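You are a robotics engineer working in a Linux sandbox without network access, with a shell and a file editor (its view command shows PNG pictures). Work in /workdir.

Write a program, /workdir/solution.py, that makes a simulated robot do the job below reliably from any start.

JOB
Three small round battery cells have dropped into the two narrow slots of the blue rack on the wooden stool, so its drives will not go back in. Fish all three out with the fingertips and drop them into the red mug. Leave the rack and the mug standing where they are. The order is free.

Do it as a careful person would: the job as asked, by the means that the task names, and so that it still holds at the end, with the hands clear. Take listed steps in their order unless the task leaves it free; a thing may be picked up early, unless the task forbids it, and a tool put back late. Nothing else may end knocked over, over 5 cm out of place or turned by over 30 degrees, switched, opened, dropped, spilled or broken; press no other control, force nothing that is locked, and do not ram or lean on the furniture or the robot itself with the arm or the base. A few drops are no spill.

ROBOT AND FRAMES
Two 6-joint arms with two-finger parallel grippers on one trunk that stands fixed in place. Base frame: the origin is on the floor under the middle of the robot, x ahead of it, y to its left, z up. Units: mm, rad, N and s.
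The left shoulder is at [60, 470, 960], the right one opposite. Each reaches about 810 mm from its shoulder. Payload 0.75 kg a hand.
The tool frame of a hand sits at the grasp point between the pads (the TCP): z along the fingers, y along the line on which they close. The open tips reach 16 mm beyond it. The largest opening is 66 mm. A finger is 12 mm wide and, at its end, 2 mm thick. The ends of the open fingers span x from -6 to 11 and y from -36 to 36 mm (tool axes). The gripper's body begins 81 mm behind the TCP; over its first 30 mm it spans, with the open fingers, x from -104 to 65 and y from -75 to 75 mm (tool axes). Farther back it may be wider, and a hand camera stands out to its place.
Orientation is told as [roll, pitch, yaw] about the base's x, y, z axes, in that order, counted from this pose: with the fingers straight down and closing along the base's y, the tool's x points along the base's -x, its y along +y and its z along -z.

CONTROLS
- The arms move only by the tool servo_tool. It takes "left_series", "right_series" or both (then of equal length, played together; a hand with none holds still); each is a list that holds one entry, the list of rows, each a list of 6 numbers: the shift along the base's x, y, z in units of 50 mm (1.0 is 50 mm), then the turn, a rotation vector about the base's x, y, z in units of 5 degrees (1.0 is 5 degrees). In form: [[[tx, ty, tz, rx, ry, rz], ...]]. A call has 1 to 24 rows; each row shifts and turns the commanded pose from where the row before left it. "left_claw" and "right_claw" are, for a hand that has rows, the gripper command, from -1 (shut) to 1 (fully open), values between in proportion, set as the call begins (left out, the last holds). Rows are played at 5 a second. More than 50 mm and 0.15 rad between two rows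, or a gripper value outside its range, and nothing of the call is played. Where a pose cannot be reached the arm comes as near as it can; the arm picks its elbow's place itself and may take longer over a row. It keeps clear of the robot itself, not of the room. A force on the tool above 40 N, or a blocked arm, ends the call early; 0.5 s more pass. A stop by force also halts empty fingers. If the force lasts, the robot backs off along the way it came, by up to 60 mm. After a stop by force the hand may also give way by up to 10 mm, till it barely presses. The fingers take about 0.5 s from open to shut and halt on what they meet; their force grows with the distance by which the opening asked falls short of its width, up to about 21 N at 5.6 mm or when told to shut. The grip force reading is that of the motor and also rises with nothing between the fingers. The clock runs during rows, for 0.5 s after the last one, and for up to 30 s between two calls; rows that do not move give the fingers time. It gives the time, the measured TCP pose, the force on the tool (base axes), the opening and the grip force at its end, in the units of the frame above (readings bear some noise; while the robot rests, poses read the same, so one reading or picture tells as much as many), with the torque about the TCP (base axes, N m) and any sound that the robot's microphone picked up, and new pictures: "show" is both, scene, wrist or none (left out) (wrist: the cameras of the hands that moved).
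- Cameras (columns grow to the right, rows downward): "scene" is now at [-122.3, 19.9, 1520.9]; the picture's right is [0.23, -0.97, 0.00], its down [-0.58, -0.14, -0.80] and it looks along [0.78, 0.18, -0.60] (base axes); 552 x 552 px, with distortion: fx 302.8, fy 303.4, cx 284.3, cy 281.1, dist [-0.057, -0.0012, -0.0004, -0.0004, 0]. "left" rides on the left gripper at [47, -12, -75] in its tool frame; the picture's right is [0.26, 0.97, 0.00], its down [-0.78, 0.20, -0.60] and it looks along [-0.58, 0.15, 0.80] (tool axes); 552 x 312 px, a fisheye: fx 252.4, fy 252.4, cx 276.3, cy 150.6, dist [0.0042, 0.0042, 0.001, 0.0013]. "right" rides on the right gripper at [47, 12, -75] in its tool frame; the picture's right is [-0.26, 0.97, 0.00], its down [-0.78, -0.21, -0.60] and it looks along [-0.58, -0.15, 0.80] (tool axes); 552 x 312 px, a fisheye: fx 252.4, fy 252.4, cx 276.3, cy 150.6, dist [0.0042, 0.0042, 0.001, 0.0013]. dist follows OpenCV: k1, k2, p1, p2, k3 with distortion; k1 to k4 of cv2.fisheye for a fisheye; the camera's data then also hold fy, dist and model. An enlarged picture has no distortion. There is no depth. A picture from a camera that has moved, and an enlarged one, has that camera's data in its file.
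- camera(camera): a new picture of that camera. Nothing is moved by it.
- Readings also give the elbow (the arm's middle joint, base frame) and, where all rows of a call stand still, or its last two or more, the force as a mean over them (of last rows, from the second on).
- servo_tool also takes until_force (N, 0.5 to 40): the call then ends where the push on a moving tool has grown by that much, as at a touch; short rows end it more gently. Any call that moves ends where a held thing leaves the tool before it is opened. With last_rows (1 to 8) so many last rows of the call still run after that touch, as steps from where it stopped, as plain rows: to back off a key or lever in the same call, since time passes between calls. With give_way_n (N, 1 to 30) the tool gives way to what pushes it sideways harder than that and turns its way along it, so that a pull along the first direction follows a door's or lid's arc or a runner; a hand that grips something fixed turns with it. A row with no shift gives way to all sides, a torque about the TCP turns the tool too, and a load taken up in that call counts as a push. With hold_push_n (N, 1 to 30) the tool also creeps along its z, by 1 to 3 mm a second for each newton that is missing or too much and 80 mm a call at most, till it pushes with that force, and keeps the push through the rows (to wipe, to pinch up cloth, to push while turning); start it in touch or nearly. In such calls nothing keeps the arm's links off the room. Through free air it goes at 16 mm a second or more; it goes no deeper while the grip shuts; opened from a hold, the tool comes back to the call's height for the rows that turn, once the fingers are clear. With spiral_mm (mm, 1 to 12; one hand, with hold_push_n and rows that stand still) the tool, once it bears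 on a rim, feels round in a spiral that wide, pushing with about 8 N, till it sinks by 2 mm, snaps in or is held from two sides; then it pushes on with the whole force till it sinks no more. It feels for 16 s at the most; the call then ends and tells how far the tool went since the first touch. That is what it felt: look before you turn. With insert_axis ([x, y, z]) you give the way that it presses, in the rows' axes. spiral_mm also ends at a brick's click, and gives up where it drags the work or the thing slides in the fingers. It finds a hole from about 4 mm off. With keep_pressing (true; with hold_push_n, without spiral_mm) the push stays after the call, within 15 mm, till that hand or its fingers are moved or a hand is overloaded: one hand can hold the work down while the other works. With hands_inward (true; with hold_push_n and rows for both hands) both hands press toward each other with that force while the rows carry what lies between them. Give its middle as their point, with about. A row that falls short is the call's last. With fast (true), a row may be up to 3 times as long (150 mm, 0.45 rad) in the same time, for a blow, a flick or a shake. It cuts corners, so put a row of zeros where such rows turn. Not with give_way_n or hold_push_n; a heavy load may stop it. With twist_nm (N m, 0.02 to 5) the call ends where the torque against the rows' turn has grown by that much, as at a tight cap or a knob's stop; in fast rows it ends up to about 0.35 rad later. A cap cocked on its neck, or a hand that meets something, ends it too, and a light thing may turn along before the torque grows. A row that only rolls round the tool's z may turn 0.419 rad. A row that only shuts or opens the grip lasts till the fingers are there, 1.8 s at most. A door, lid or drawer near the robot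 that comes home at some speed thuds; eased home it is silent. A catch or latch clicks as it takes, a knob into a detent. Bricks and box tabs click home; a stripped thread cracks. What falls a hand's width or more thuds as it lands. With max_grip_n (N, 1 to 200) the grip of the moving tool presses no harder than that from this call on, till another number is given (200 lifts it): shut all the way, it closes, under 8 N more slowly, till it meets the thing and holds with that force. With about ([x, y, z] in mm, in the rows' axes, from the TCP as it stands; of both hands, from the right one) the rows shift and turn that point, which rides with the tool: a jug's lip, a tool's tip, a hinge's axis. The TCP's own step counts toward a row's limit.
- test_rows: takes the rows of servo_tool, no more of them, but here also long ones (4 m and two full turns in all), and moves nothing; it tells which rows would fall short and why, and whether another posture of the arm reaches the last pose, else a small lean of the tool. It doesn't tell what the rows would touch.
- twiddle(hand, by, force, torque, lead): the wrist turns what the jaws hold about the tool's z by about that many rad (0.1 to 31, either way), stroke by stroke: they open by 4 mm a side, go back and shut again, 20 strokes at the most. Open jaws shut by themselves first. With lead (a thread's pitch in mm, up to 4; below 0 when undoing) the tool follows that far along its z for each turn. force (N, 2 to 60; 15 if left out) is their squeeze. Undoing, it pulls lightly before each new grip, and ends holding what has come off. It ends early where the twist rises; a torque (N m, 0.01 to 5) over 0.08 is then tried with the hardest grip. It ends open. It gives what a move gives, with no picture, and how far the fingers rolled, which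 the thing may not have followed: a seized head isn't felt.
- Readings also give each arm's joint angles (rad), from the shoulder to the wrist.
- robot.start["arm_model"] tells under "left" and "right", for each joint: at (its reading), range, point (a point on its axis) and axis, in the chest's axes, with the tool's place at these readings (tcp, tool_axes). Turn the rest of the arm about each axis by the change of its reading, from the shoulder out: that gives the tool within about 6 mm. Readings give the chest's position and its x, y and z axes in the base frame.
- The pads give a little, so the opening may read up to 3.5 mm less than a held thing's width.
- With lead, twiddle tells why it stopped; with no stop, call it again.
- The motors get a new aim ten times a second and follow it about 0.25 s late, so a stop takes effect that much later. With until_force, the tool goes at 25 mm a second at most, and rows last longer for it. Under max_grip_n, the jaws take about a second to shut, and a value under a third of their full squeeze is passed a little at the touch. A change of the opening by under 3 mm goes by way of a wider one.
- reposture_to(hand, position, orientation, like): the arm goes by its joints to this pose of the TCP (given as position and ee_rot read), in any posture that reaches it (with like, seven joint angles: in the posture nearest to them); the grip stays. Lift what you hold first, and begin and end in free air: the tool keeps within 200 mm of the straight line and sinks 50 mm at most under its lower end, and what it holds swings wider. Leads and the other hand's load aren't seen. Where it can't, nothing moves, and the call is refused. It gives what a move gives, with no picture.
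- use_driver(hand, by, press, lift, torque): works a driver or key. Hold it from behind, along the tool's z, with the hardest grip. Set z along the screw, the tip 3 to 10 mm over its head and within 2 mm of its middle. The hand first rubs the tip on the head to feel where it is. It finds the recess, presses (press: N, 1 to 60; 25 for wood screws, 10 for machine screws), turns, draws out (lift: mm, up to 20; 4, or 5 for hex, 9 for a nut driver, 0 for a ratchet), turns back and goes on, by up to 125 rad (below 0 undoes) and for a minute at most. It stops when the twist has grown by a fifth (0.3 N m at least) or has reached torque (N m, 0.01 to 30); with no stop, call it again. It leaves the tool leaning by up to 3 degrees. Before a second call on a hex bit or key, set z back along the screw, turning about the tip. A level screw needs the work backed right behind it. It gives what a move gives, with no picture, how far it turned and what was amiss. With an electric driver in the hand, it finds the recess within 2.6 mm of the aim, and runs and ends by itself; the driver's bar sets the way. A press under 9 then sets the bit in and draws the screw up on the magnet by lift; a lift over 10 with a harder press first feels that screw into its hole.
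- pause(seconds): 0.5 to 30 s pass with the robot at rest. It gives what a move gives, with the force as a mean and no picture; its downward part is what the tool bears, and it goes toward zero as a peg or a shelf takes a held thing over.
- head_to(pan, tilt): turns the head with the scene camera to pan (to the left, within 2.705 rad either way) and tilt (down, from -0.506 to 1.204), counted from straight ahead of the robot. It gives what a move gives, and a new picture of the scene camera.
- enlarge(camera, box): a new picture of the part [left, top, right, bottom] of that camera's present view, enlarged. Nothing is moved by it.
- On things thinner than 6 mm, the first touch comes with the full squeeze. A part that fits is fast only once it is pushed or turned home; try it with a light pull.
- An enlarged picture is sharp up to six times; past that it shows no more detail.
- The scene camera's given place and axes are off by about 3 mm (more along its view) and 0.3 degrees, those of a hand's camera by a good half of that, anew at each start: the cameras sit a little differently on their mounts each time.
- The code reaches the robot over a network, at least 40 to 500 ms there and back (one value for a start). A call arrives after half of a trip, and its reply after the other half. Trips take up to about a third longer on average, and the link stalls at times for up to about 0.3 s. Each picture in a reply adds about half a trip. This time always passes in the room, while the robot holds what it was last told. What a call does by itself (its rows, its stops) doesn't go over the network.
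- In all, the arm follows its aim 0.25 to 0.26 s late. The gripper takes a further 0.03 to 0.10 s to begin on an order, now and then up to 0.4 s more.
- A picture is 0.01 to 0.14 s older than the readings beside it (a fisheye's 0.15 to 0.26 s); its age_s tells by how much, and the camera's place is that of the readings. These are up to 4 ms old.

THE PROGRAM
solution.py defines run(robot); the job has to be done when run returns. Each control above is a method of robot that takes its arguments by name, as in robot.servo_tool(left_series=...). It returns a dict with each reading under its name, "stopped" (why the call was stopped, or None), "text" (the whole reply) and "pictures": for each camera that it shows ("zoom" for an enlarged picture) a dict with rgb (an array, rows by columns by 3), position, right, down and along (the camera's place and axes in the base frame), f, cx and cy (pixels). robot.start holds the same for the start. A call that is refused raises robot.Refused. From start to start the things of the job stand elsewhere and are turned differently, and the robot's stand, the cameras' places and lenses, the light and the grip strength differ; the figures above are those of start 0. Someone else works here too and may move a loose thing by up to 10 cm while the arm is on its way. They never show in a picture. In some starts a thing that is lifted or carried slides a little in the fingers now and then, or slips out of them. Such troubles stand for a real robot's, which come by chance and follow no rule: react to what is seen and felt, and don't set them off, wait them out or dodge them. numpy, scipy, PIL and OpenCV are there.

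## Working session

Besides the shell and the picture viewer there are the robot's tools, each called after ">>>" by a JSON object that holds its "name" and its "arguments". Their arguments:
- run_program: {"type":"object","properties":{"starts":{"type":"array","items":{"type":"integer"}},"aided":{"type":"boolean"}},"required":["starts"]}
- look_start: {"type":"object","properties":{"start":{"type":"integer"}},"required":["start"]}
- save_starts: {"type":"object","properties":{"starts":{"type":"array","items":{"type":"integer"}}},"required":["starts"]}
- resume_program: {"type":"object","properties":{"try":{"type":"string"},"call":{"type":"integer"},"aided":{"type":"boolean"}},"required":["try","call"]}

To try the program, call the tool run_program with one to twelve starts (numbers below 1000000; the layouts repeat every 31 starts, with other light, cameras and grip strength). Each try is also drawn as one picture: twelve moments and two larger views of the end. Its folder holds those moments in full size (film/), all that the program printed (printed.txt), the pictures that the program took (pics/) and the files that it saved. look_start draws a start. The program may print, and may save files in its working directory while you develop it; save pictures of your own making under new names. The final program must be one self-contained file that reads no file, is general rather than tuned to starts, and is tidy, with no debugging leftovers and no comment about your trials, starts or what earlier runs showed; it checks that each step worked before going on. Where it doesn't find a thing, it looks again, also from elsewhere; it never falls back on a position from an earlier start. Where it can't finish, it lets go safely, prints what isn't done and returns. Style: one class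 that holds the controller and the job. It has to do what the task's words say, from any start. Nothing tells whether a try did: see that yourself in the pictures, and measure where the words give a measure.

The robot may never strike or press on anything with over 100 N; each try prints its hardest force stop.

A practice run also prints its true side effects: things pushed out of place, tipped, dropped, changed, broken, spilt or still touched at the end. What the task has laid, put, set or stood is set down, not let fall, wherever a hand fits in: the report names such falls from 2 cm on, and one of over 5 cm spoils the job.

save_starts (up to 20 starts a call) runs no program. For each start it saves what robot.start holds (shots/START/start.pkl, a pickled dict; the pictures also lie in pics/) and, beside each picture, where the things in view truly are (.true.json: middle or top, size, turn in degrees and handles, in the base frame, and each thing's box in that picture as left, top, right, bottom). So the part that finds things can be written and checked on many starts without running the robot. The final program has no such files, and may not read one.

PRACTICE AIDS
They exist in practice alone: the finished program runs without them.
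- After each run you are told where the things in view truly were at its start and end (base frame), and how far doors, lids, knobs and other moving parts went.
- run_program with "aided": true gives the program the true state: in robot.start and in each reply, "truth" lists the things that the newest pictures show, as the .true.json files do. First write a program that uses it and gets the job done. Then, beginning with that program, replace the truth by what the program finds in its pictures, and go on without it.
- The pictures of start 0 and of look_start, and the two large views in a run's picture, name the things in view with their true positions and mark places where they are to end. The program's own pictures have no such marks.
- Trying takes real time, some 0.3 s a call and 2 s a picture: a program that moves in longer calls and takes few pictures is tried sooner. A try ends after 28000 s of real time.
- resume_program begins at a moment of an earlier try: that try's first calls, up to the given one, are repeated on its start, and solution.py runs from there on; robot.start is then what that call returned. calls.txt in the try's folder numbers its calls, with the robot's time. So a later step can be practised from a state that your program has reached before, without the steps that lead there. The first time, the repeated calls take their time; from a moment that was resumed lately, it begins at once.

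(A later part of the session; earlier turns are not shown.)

```bash
cd /workdir && wc -l main.py && sed -n 1,520p main.py
```

```text
1019 main.py
"""Fish three cells out of the blue rack and drop them into the red mug.

The rack's outline is fitted in every picture and serves as the ruler: it tells
where the cells and the mug are, and where the hand truly is. Units are mm, rad
and s; a pose is a 4 x 4 matrix in the base frame.
"""
from itertools import product
from types import SimpleNamespace

import cv2
import numpy as np
from scipy.optimize import lsq_linear
from scipy.spatial.transform import Rotation

# The rack's frame lies in the middle of its underside, x along the slots.
RACK_HALF = np.array([67.5, 62.5, 22.5])
RACK_TOP = 45.0
RACK_ROUNDING = 4.2
SLOT_HALF = np.array([53.35, 15.35])
SLOT_Y = 30.0
SLOT_FLOOR = 6.0
MUG_RADIUS = 39.0
MUG_HEIGHT = 95.0
MUG_WALL = 4.0
CELL_RADIUS = 7.0
CELL_HALF = 24.5
CELL_COUNT = 3
SLIDE = 12.0                        # how far a held cell may have slid down unnoticed
MOST_ROUNDS = 12

FULL_GAP = 66.0
RELEASE_GAP = 22.0
TIP = np.array([1.9, 0.0, 16.0])    # midway between the fingertips, tool frame
JOINTS = [0, 1, 3, 4, 5, 6]         # the six that move, of the seven readings
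# Friction leaves a joint this far off its command after it rose / after it fell.
JOINT_LAG = np.array([[-2, 8, 2, 0, 0, 0], [2, 52, 12, 0, 4, 0]]) * 1e-3
LEAST_ELBOW = 0.70                  # any straighter, and friction reads as a collision
LEAST_WRIST = 0.08                  # keeps the wrist off its singular posture
UP = np.array([0.0, 0.0, 1.0])


# ---------------------------------------------------------------- geometry

def unit(v):
    return v / (np.linalg.norm(v, axis=-1, keepdims=True) + 1e-12)


def pose_of(rotation=np.eye(3), position=(0, 0, 0)):
    pose = np.eye(4)
    pose[:3, :3], pose[:3, 3] = rotation, position
    return pose


def turn(vector):
    return cv2.Rodrigues(np.asarray(vector, float))[0]


def shifted(pose, by):
    return pose_of(pose[:3, :3], pose[:3, 3] + by)


def nudged(pose, step):
    """The pose shifted by step[:3] and turned by step[3:] about its origin."""
    return pose_of(turn(step[3:]) @ pose[:3, :3], pose[:3, 3] + step[:3])


def step_between(start, goal):
    rotation = Rotation.from_matrix(goal[:3, :3] @ start[:3, :3].T)
    return np.r_[goal[:3, 3] - start[:3, 3], rotation.as_rotvec()]


def to_world(pose, points):
    return points @ pose[:3, :3].T + pose[:3, 3]


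def to_local(pose, points):
    return (points - pose[:3, 3]) @ pose[:3, :3]


def heading(azimuth):
    return np.stack([np.cos(azimuth), np.sin(azimuth), np.zeros_like(azimuth)], -1)


def leaning(azimuth, lean):
    """Tool axes with the fingers leaning from straight down toward an azimuth."""
    return turn(UP * azimuth) @ turn([0, np.pi - lean, 0])


def tips_at(rotation, point):
    return pose_of(rotation, point - rotation @ TIP)


def box_distance(excess):
    """Signed distance of points that exceed a box's half sizes by so much."""
    return np.linalg.norm(np.maximum(excess, 0), axis=-1) + np.minimum(excess.max(-1), 0)


# ------------------------------------------------------------------ shapes

def rack_distance(points):
    """Signed distance from the rack, in its frame."""
    x, y, z = np.moveaxis(points, -1, 0)
    block = box_distance(np.abs(points - UP * RACK_HALF) - RACK_HALF)
    to_wall = np.minimum(SLOT_HALF[0] - np.abs(x), SLOT_HALF[1] - np.abs(np.abs(y) - SLOT_Y))
    in_slot = np.minimum(np.hypot(to_wall, np.maximum(z - RACK_TOP, 0)), z - SLOT_FLOOR)
    return np.where(to_wall > 0, in_slot, np.maximum(block, to_wall))


def handle_points():
    angle = np.linspace(-1.4, 1.4, 11)
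    return np.c_[43 + 29 * np.cos(angle), 0 * angle, 52 + 28 * np.sin(angle)]


def mug_distance(points):
    """Signed distance from the mug's wall and handle, in its frame (x to the handle)."""
    x, y, z = np.moveaxis(points, -1, 0)
    across = np.abs(np.hypot(x, y) - MUG_RADIUS + MUG_WALL / 2) - MUG_WALL / 2
    wall = box_distance(np.stack([across, z - MUG_HEIGHT], -1))
    ring = np.maximum(np.hypot(x - 43, z - 52) - 34, MUG_RADIUS - x)
    return np.minimum(wall, box_distance(np.stack([ring, np.abs(y) - 8], -1)))


def cell_distance(cell, points):
    offset = points - cell.centre
    along = offset @ cell.axis
    across = np.linalg.norm(offset - along[..., None] * cell.axis, axis=-1)
    return box_distance(np.stack([across - CELL_RADIUS, np.abs(along) - CELL_HALF], -1))


def cell_points(centre, axis):
    """Points on the side of a cell."""
    first = unit(np.cross(axis, [0.3, 0.9, 0.1]))
    ring = heading(np.arange(8) * np.pi / 4)[:, :2] @ [first, np.cross(axis, first)]
    spine = centre + np.outer(np.linspace(-CELL_HALF, CELL_HALF, 5), axis)
    return (spine[:, None] + CELL_RADIUS * ring).reshape(-1, 3)


def held_points(pose, cell):
    """The room, in the tool frame, that a cell pinched at this pose may come to take up."""
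    points = cell_points(cell.centre, cell.axis)
    places = to_local(pose, np.array([points, points - SLIDE * cell.axis[2] * cell.axis]))
    places[..., 1] -= places[..., 1].mean(1, keepdims=True)
    return places.reshape(-1, 3)


def finger_point(gap, side, back, across, outward):
    """A point of a wedge-shaped finger; across (x) and outward (y) run from 0 to 1."""
    x = -3.0 - 0.345 * back + across * (9.8 + 0.545 * back)
    y = gap / 2 + 0.095 * back + outward * (2.0 + 0.345 * back)
    return np.array([x, side * y, TIP[2] - back])


def finger_points(gap, side):
    stations = product((0, 3, 6, 10, 14, 19, 25, 32, 42, 55), (0, 0.5, 1), (0, 1))
    wedge = [finger_point(gap, side, *station) for station in stations]
    root = [[x, side * (gap / 2 + y), -52] for x in (-29, 31) for y in (7, 18, 29)]
    return np.vstack([wedge, root])


def hand_points(gap):
    """Points on both fingers, their rail, the camera and the bracket opposite it."""
    rail = list(product((-25, 25), np.linspace(-75, 75, 7), (-74,)))
    camera = list(product((47, 68), (-21, 0, 21), (-75, -98)))
    bracket = list(product((-104, -65), (-25, 0, 25), (-81, -111)))
    return np.vstack([finger_points(gap, -1), finger_points(gap, 1), rail, camera, bracket])


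# An outline lists (point, tangent, outward normal, kind of edge) as seen from eye.

def rack_outline(eye):
    axes, outline = np.eye(3), []
    for y, sign, (a, count) in product((-SLOT_Y, SLOT_Y), (-1, 1), ((0, 16), (1, 8))):
        middle = np.array([0, y, RACK_TOP]) + sign * SLOT_HALF[1 - a] * axes[1 - a]
        for t in np.linspace(3 - SLOT_HALF[a], SLOT_HALF[a] - 3, count):
            outline.append((middle + t * axes[a], axes[a], -sign * axes[1 - a], "slot"))
    core = np.diag(RACK_HALF - RACK_ROUNDING)
    for a, first, second in product(range(3), (-1, 1), (-1, 1)):
        b, c = (a + 1) % 3, (a + 2) % 3
        middle = UP * RACK_HALF + first * core[b] + second * core[c]
        normal = unit(np.cross(axes[a], middle - eye))
        normal *= np.sign(normal[b] * first)
        if normal[c] * second > 0:
            for t in np.linspace(-0.9, 0.9, 14 if a < 2 else 5):
                outline.append((middle + t * core[a] + RACK_ROUNDING * normal, axes[a], normal, "blue"))
    return outline


def mug_outline(eye):
    facing = np.arctan2(eye[1], eye[0])
    spread = np.arccos(min(MUG_RADIUS / np.hypot(eye[0], eye[1]), 0.95))
    outline = []
    for out, z in product(heading(facing + np.array([-spread, spread])), np.linspace(14, 88, 14)):
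        outline.append((MUG_RADIUS * out + z * UP, UP, out, "red"))
    for out in heading(facing + spread * np.linspace(-0.85, 0.85, 20)):
        rim = (MUG_RADIUS - 1.5) * out + (MUG_HEIGHT - 0.5) * UP
        outline.append((rim, np.cross(UP, out), UP, "red"))
    return outline


def finger_outline(gap):
    outline = []
    for side in (-1, 1):
        inward = np.array([0.0, -side, 0.0])
        edges = (((0, 0.1, 0), (0, 0.9, 0), inward), ((2, 0, 0), (25, 0, 0), inward),
                 ((2, 1, 1), (25, 1, 1), np.array([1.0, 0.0, 0.0])))
        for first, last, normal in edges:
            start, end = finger_point(gap, side, *first), finger_point(gap, side, *last)
            outline += [(p, unit(end - start), normal, "dark") for p in np.linspace(start, end, 10)]
    return outline


# ---------------------------------------------------------------- pictures

def make_view(picture):
    """A picture with its camera and the colour measures that tell things apart."""
    rgb = cv2.GaussianBlur(picture["rgb"].astype(np.float32), (0, 0), 1.0)
    r, g, b = cv2.split(rgb)
    axes = np.c_[picture["right"], picture["down"], picture["along"]]
    return SimpleNamespace(
        pose=pose_of(Rotation.from_matrix(axes).as_matrix(), picture["position"]),
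        f=picture["f"], centre=np.array([picture["cx"], picture["cy"]]), rgb=rgb,
        blue=(b - np.maximum(r, g)) / (rgb.max(2) + 10),
        red=(r - np.maximum(g, b)) / (rgb.max(2) + 10),
        usable=np.ones(r.shape, np.float32))


def project(view, points):
    local = to_local(view.pose, points)
    return view.f * local[..., :2] / np.maximum(local[..., 2:], 1.0) + view.centre


def rays_through(view, pixels):
    plane = (pixels - view.centre) / view.f
    return unit(plane @ view.pose[:3, :2].T + view.pose[:3, 2])


def sample(image, pixels):
    """Bilinear values at a 2-D array of pixels; zero outside the picture."""
    parts = np.array_split(pixels.astype(np.float32), 1 + len(pixels) // 30000)
    return np.concatenate([cv2.remap(image, part, None, cv2.INTER_LINEAR) for part in parts])


def hull_mask(view, points, margin):
    hull = cv2.convexHull(np.clip(project(view, points), -9000, 9000).astype(np.int32))
    mask = cv2.fillConvexPoly(np.zeros(view.usable.shape, np.uint8), hull, 1)
    return cv2.polylines(mask, [hull], True, 1, 2 * margin) > 0


def find_edges(view, pixels, normals, kinds, reach):
    """Look along each normal for its kind of edge; gives offsets and which were found."""
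    steps = np.arange(-reach - 3, reach + 4.0)
    lines = pixels[:, None] + normals[:, None] * steps[:, None]
    rgb, blue, red, usable = (sample(x, lines) for x in (view.rgb, view.blue, view.red, view.usable))
    light = np.sqrt(rgb.mean(2))
    inner, outer = np.s_[:, :-6], np.s_[:, 6:]
    measures = {
        "slot": (2 * light, (blue[inner] > 0.08) & (blue[outer] > 0.12)),
        "blue": ((rgb[..., 2] - rgb[..., 0]) / 8, (blue[inner] > 0.08) & (blue[outer] < 0.03)),
        "red": ((rgb[..., 0] - 1.3 * rgb[..., 1]) / 8, (red[inner] > 0.42) & (red[outer] < 0.45)),
        "dark": (-2.5 * light, (light[inner] < 11) & (red[inner] < 0.4)),
    }
    strength = np.zeros((len(pixels), len(steps) - 6))
    for kind, (value, plausible) in measures.items():
        rows = kinds == kind
        strength[rows] = ((value[:, 2:-4] - value[:, 4:-2]) * plausible)[rows]
    strength *= (usable[inner] > 0.99) & (usable[outer] > 0.99)
    steps = steps[3:-3]
    favour = np.sqrt(np.maximum(strength, 0)) * np.exp(-0.3 * (steps / reach) ** 2)
    best = np.clip(favour.argmax(1), 1, len(steps) - 2)
    before, peak, after = (strength[np.arange(len(best)), best + k] for k in (-1, 0, 1))
    fraction = (after - before) / np.maximum(4 * peak - 2 * before - 2 * after, 1e-6)
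    return steps[best] + np.clip(fraction, -1, 1), peak > 1


def fit_outline(view, outline, pose, spread, reaches, tolerance=1.2):
    """Move a shape, by about `spread` per axis, until its outline lies on the picture's edges.

    Gives the pose, the share of the visible outline that fits and that count of points.
    """
    spread, change = np.asarray(spread, float), np.zeros(6)
    for reach in reaches:
        now = nudged(pose, change * spread)
        points, tangents, outward, kinds = map(np.array, zip(*outline(to_local(now, view.pose[:3, 3]))))
        pixels = project(view, to_world(now, points))
        along = project(view, to_world(now, points + tangents)) - pixels
        away = project(view, to_world(now, points + outward)) - pixels
        normals = unit(along[:, ::-1] * [1, -1])
        normals *= np.sign((away * normals).sum(1))[:, None]
        offsets, found = find_edges(view, pixels, normals, kinds, reach)

        def misses(at):
            moved = project(view, to_world(nudged(pose, at * spread), points)) - pixels
            return ((moved * normals).sum(1) - offsets)[found]

        scale = reach / 6
        for _ in range(6):
            miss = misses(change)
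            slope = np.array([misses(change + 1e-3 * e) - miss for e in np.eye(6)]) * 1e3
            weighted = slope / (scale ** 2 + miss ** 2)
            change = change - np.linalg.solve(weighted @ slope.T + np.eye(6), weighted @ miss + change)
    count = int((np.abs(misses(change)) < tolerance).sum())
    visible = (sample(view.usable, pixels[None]) > 0.99).sum()
    return nudged(pose, change * spread), count / max(visible, 1), count


def cast_on_rack(eye, rays):
    """For rays in the rack's frame: how far they go, and masks for top, slot and side."""
    rays = np.where(np.abs(rays) < 1e-9, -1e-9, rays)
    low, high = ((UP * RACK_HALF + sign * RACK_HALF - eye) / rays for sign in (-1, 1))
    entry = np.minimum(low, high).max(-1)
    hit = (entry > 0) & (entry < np.maximum(low, high).min(-1))
    x, y, z = np.moveaxis(eye + entry[..., None] * rays, -1, 0)
    flat = RACK_HALF - RACK_ROUNDING / 2
    top = hit & (z > RACK_TOP - 0.01) & (np.abs(x) < flat[0]) & (np.abs(y) < flat[1])
    slot = top & (np.abs(x) < SLOT_HALF[0]) & (np.abs(np.abs(y) - SLOT_Y) < SLOT_HALF[1])
    far_walls = np.stack([np.sign(rays[..., 0]) * SLOT_HALF[0],
                          np.sign(rays[..., 1]) * SLOT_HALF[1] + np.sign(y) * SLOT_Y,
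                          np.full(x.shape, SLOT_FLOOR)], -1)
    depth = np.where(hit, entry, eye[2] / np.maximum(-rays[..., 2], 1e-3))
    depth = np.where(slot, ((far_walls - eye) / rays).min(-1), depth)
    return depth.astype(np.float32), top & ~slot, slot, hit & ~top


def cell_support(view, centres, axes, rows):
    """For trial cells: the area (mm2) that looks like a cell less what does not, and the area seen."""
    toward = unit(view.pose[:3, 3] - centres)
    cosine = (toward * axes).sum(1, keepdims=True)
    across = unit(np.cross(axes, toward))
    basis = np.stack([axes * np.where(cosine < 0, -1, 1), across, np.cross(across, axes)], 1)
    columns = rows // 2
    u, v = (x.ravel() for x in np.meshgrid((2 * np.arange(rows) + 1) / rows - 1,
                                           (2 * np.arange(columns) + 1) / columns - 1))
    side = np.c_[u * CELL_HALF, v * CELL_RADIUS, np.sqrt(1 - v * v) * CELL_RADIUS]
    index = np.arange(len(side) // 4)
    disc = heading(2.4 * index)[:, :2] * np.sqrt((index + 0.5) / len(index))[:, None]
    cap = np.c_[np.full(len(index), CELL_HALF), CELL_RADIUS * disc]
    areas = np.hstack([
        np.sqrt(np.maximum(1 - cosine ** 2, 0)) * np.full(len(side), 4 * CELL_HALF * CELL_RADIUS / len(side)),
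        np.abs(cosine) * np.full(len(cap), np.pi * CELL_RADIUS ** 2 / len(cap))])
    points = centres[:, None] + np.vstack([side, cap]) @ basis
    pixels = project(view, points)
    ahead = sample(view.depth, pixels) - np.linalg.norm(points - view.pose[:3, 3], axis=-1)
    support = areas * np.clip(1 + ahead / 2, 0, 1) * sample(view.foreign, pixels)
    return support.sum(1), np.abs(support).sum(1)


def resting_cells(level, states):
    """Centres and axes of cells whose lowest point is at level; a state is x, y, tilt, azimuth."""
    x, y, tilt, azimuth = states.T
    z = level + CELL_HALF * np.abs(np.cos(tilt)) + CELL_RADIUS * np.abs(np.sin(tilt))
    return np.c_[x, y, z], heading(azimuth) * np.sin(tilt)[:, None] + np.outer(np.cos(tilt), UP)


class CellJob:
    """The controller of both arms, and the job."""

    def __init__(self, robot):
        self.robot = robot
        self.reading = robot.start
        self.scene = robot.start["pictures"]["scene"]
        self.arms = [self.make_arm(name) for name in ("right", "left")]
        self.rack = self.mug = self.seat = None
        self.cells = []
        self.delivered = 0

    # ------------------------------------------------------------ kinematics

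    def make_arm(self, name):
        model = self.reading["arm_model"][name]
        chest = pose_of(np.transpose(self.reading["chest axes"]), self.reading["chest position"])
        tool_axes = Rotation.from_matrix(chest[:3, :3] @ np.transpose(model["tool_axes"])).as_matrix()
        limits = np.array(model["range"])[JOINTS].T + [[0.015], [-0.015]]
        limits[0, [2, 4]] = LEAST_ELBOW, LEAST_WRIST
        arm = SimpleNamespace(
            name=name, zero=np.array(model["at"])[JOINTS], limits=limits,
            pivots=to_world(chest, np.array(model["point"])[JOINTS]),
            axes=unit(np.array(model["axis"])[JOINTS] @ chest[:3, :3].T),
            tool=pose_of(tool_axes, to_world(chest, np.array(model["tcp"]))),
            command=None, in_step=True, parked=False, held=None, taken_at=None, calibrated=False)
        self.forget_bias(arm)
        camera = make_view(self.reading["pictures"][name]).pose
        arm.mount = np.linalg.inv(arm.tool) @ camera
        return arm

    @staticmethod
    def forget_bias(arm):
        """The bias is how the true arm differs from the read one: six joint offsets and a shift."""
        arm.bias, arm.doubt = np.zeros(9), np.diag([0.015, 0.02, 0.03, 0.04, 0.04, 0.03, 4, 4, 4]) ** 2

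    @staticmethod
    def forward(arm, joints):
        """The tool's pose and its Jacobian at these joint angles."""
        link, axes, pivots = np.eye(4), [], []
        for axis, pivot, angle in zip(arm.axes, arm.pivots, joints - arm.zero):
            axes.append(link[:3, :3] @ axis)
            pivots.append(to_world(link, pivot))
            rotation = turn(axis * angle)
            link = link @ pose_of(rotation, pivot - rotation @ pivot)
        pose = link @ arm.tool
        return pose, np.hstack([np.cross(axes, pose[:3, 3] - pivots), axes]).T

    def joints(self, arm):
        """The joint readings, sharpened by the finer reading of the tool's position."""
        joints = np.array(self.reading[arm.name + "_joint angles"])[JOINTS]
        pose, jacobian = self.forward(arm, joints)
        return joints + np.linalg.pinv(jacobian[:3]) @ (self.reading[arm.name + "_position"] - pose[:3, 3])

    def pose(self, arm):
        """Where the tool truly is, as far as the pictures have told."""
        return shifted(self.forward(arm, self.joints(arm) + arm.bias[:6])[0], arm.bias[6:])

    def gap(self, arm):
        return self.reading[arm.name + "_finger_gap"]

    def solve(self, arm, goal, near=None):
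        """Joint readings that bring the true tool nearest to goal, and by how much it misses.

        At the edge of the arm's reach the lean gives way before the position does.
        """
        if near is None:
            near = [self.azimuth(arm, goal[:3, 3]) * arm.axes[0, 2], 0.7, 1.2, 0, 0.8, 0]
        joints, limits, weights = near, arm.limits.copy(), np.array([1, 1, 1, 30, 30, 30])
        for _ in range(30):
            # With the wrist nearly straight, the forearm would roll far for very little gain.
            limits[:, 3] = np.array([-1, 1]) * min(6 * max(joints[4], LEAST_WRIST) ** 2, 2.5) - arm.bias[3]
            joints = np.clip(joints, *limits)
            pose, jacobian = self.forward(arm, joints + arm.bias[:6])
            error = weights * step_between(shifted(pose, arm.bias[6:]), goal)
            change = lsq_linear(np.vstack([weights[:, None] * jacobian, 3 * np.eye(6)]), np.r_[error, np.zeros(6)],
                                np.clip(limits - joints, -0.3, 0.3), method="bvls").x
            joints = joints + change
            if np.abs(change).max() < 1e-4:
                break
        return joints, np.linalg.norm(error)

    def reaches(self, arm, goal):
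        return self.solve(arm, goal)[1] < 0.2

    @staticmethod
    def spare_reach(arm, positions, directions):
        """A quick test of reach: how much farther could the wrist be from the shoulder?"""
        shoulder, elbow, wrist = arm.pivots[[1, 2, 4]]
        forearm = turn(arm.axes[2] * (LEAST_ELBOW + arm.bias[2] - arm.zero[2])) @ (wrist - elbow)
        wrists = positions - arm.bias[6:] - np.linalg.norm(arm.tool[:3, 3] - wrist) * directions
        return np.linalg.norm(elbow + forearm - shoulder) - np.linalg.norm(wrists - shoulder, axis=-1)

    @staticmethod
    def azimuth(arm, point):
        offset = point - arm.bias[6:] - arm.pivots[1]
        return np.arctan2(offset[1], offset[0])

    def learn_pose(self, arm, seen, noise):
        """Take a tool pose that a picture showed into the arm's bias (a Kalman step)."""
        arm.doubt = arm.doubt + np.diag([0.002] * 6 + [1.0] * 3) ** 2
        slope = np.hstack([self.forward(arm, self.joints(arm) + arm.bias[:6])[1], np.eye(6, 3)])
        gain = arm.doubt @ slope.T @ np.linalg.inv(slope @ arm.doubt @ slope.T + np.diag(noise) ** 2)
        before = arm.bias
        for _ in range(3):
            arm.bias = before + gain @ (step_between(self.pose(arm), seen) + slope @ (arm.bias - before))
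        arm.doubt = arm.doubt - gain @ slope @ arm.doubt

    # ---------------------------------------------------------------- motion

    def play(self, arm, rows, gap=None):
        """Send rows (mm and rad), with the fingers' opening if one is given."""
        rows = (np.array(rows) / np.r_[[50] * 3, [np.radians(5)] * 3]).tolist()
        claw = {} if gap is None else {arm.name + "_claw": float(np.clip(2 * gap / FULL_GAP - 1, -1, 1))}
        for first in range(0, len(rows), 24):
            self.reading = self.robot.servo_tool(**{arm.name + "_series": [rows[first:first + 24]]}, **claw)
            if self.reading["stopped"] or "out of reach" in self.reading["text"]:
                arm.command, arm.in_step = self.joints(arm) - JOINT_LAG[0], False
                raise RuntimeError(self.reading["stopped"] or f"the {arm.name} arm fell short")

    def grip(self, arm, gap):
        self.play(arm, np.zeros((3, 6)), gap)

    def move(self, arm, goals, speed=150, gap=None):
        """Lead the true tool straight through the goals, with each joint's friction allowed for."""
        start, target = self.pose(arm), self.joints(arm)
        turned_at, lag = target, target - arm.command
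        commands = [arm.command]
        for goal in goals:
            step = step_between(start, goal)
            length = max(np.linalg.norm(step[:3]), 250 * np.linalg.norm(step[3:]))
            count = 1 + int(length / (0.2 * speed))
            for share in np.arange(1, count + 1) / count:
                last, target = target, self.solve(arm, nudged(start, step * share), target)[0]
                moving = np.abs(target - turned_at) > 0.001
                lag = np.where(moving, np.where(target > turned_at, *JOINT_LAG), lag)
                turned_at = np.where(moving, target, turned_at)
                if np.abs(last - lag - commands[-1]).max() > 0.01:
                    commands.append(last - lag)
                commands.append(target - lag)
            start = goal
        rows = []
        for first, second in zip(commands, commands[1:]):
            step = step_between(self.forward(arm, first)[0], self.forward(arm, second)[0])
            parts = 1 + int(max(np.linalg.norm(step[:3]) / 48, np.linalg.norm(step[3:]) / 0.14))
            rows += [step / parts] * parts
        arm.command, arm.parked = commands[-1], False
        self.play(arm, rows + [np.zeros(6)], gap)
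        if lag[1] == JOINT_LAG[0, 1]:       # after a descent, a miss tells how far the command is off
            miss = self.joints(arm) - target
            arm.command = arm.command + (0.3 * np.clip(miss, -0.03, 0.03) if arm.in_step else miss)
            arm.in_step = True

    def settle(self, arm, goal, tolerance, speed):
        """Come down to goal, anew if need be, until the fingertips are within tolerance (tool axes)."""
        way = [goal]
        for _ in range(4):
            self.move(arm, way, speed)
            if np.all(np.abs(to_local(goal, to_world(self.pose(arm), TIP)) - TIP) < tolerance):
                return
            way = [shifted(goal, 12 * UP), goal]
        raise RuntimeError(f"the {arm.name} hand does not come to rest at its goal")

    def park(self, arm):
        """Lift a hand clear and take it back, out of the head's sight."""
        azimuth = 0.72 * arm.axes[0, 2]
        goal = tips_at(leaning(azimuth, 0.2), arm.pivots[1] + 320 * heading(azimuth) + 90 * UP)
```

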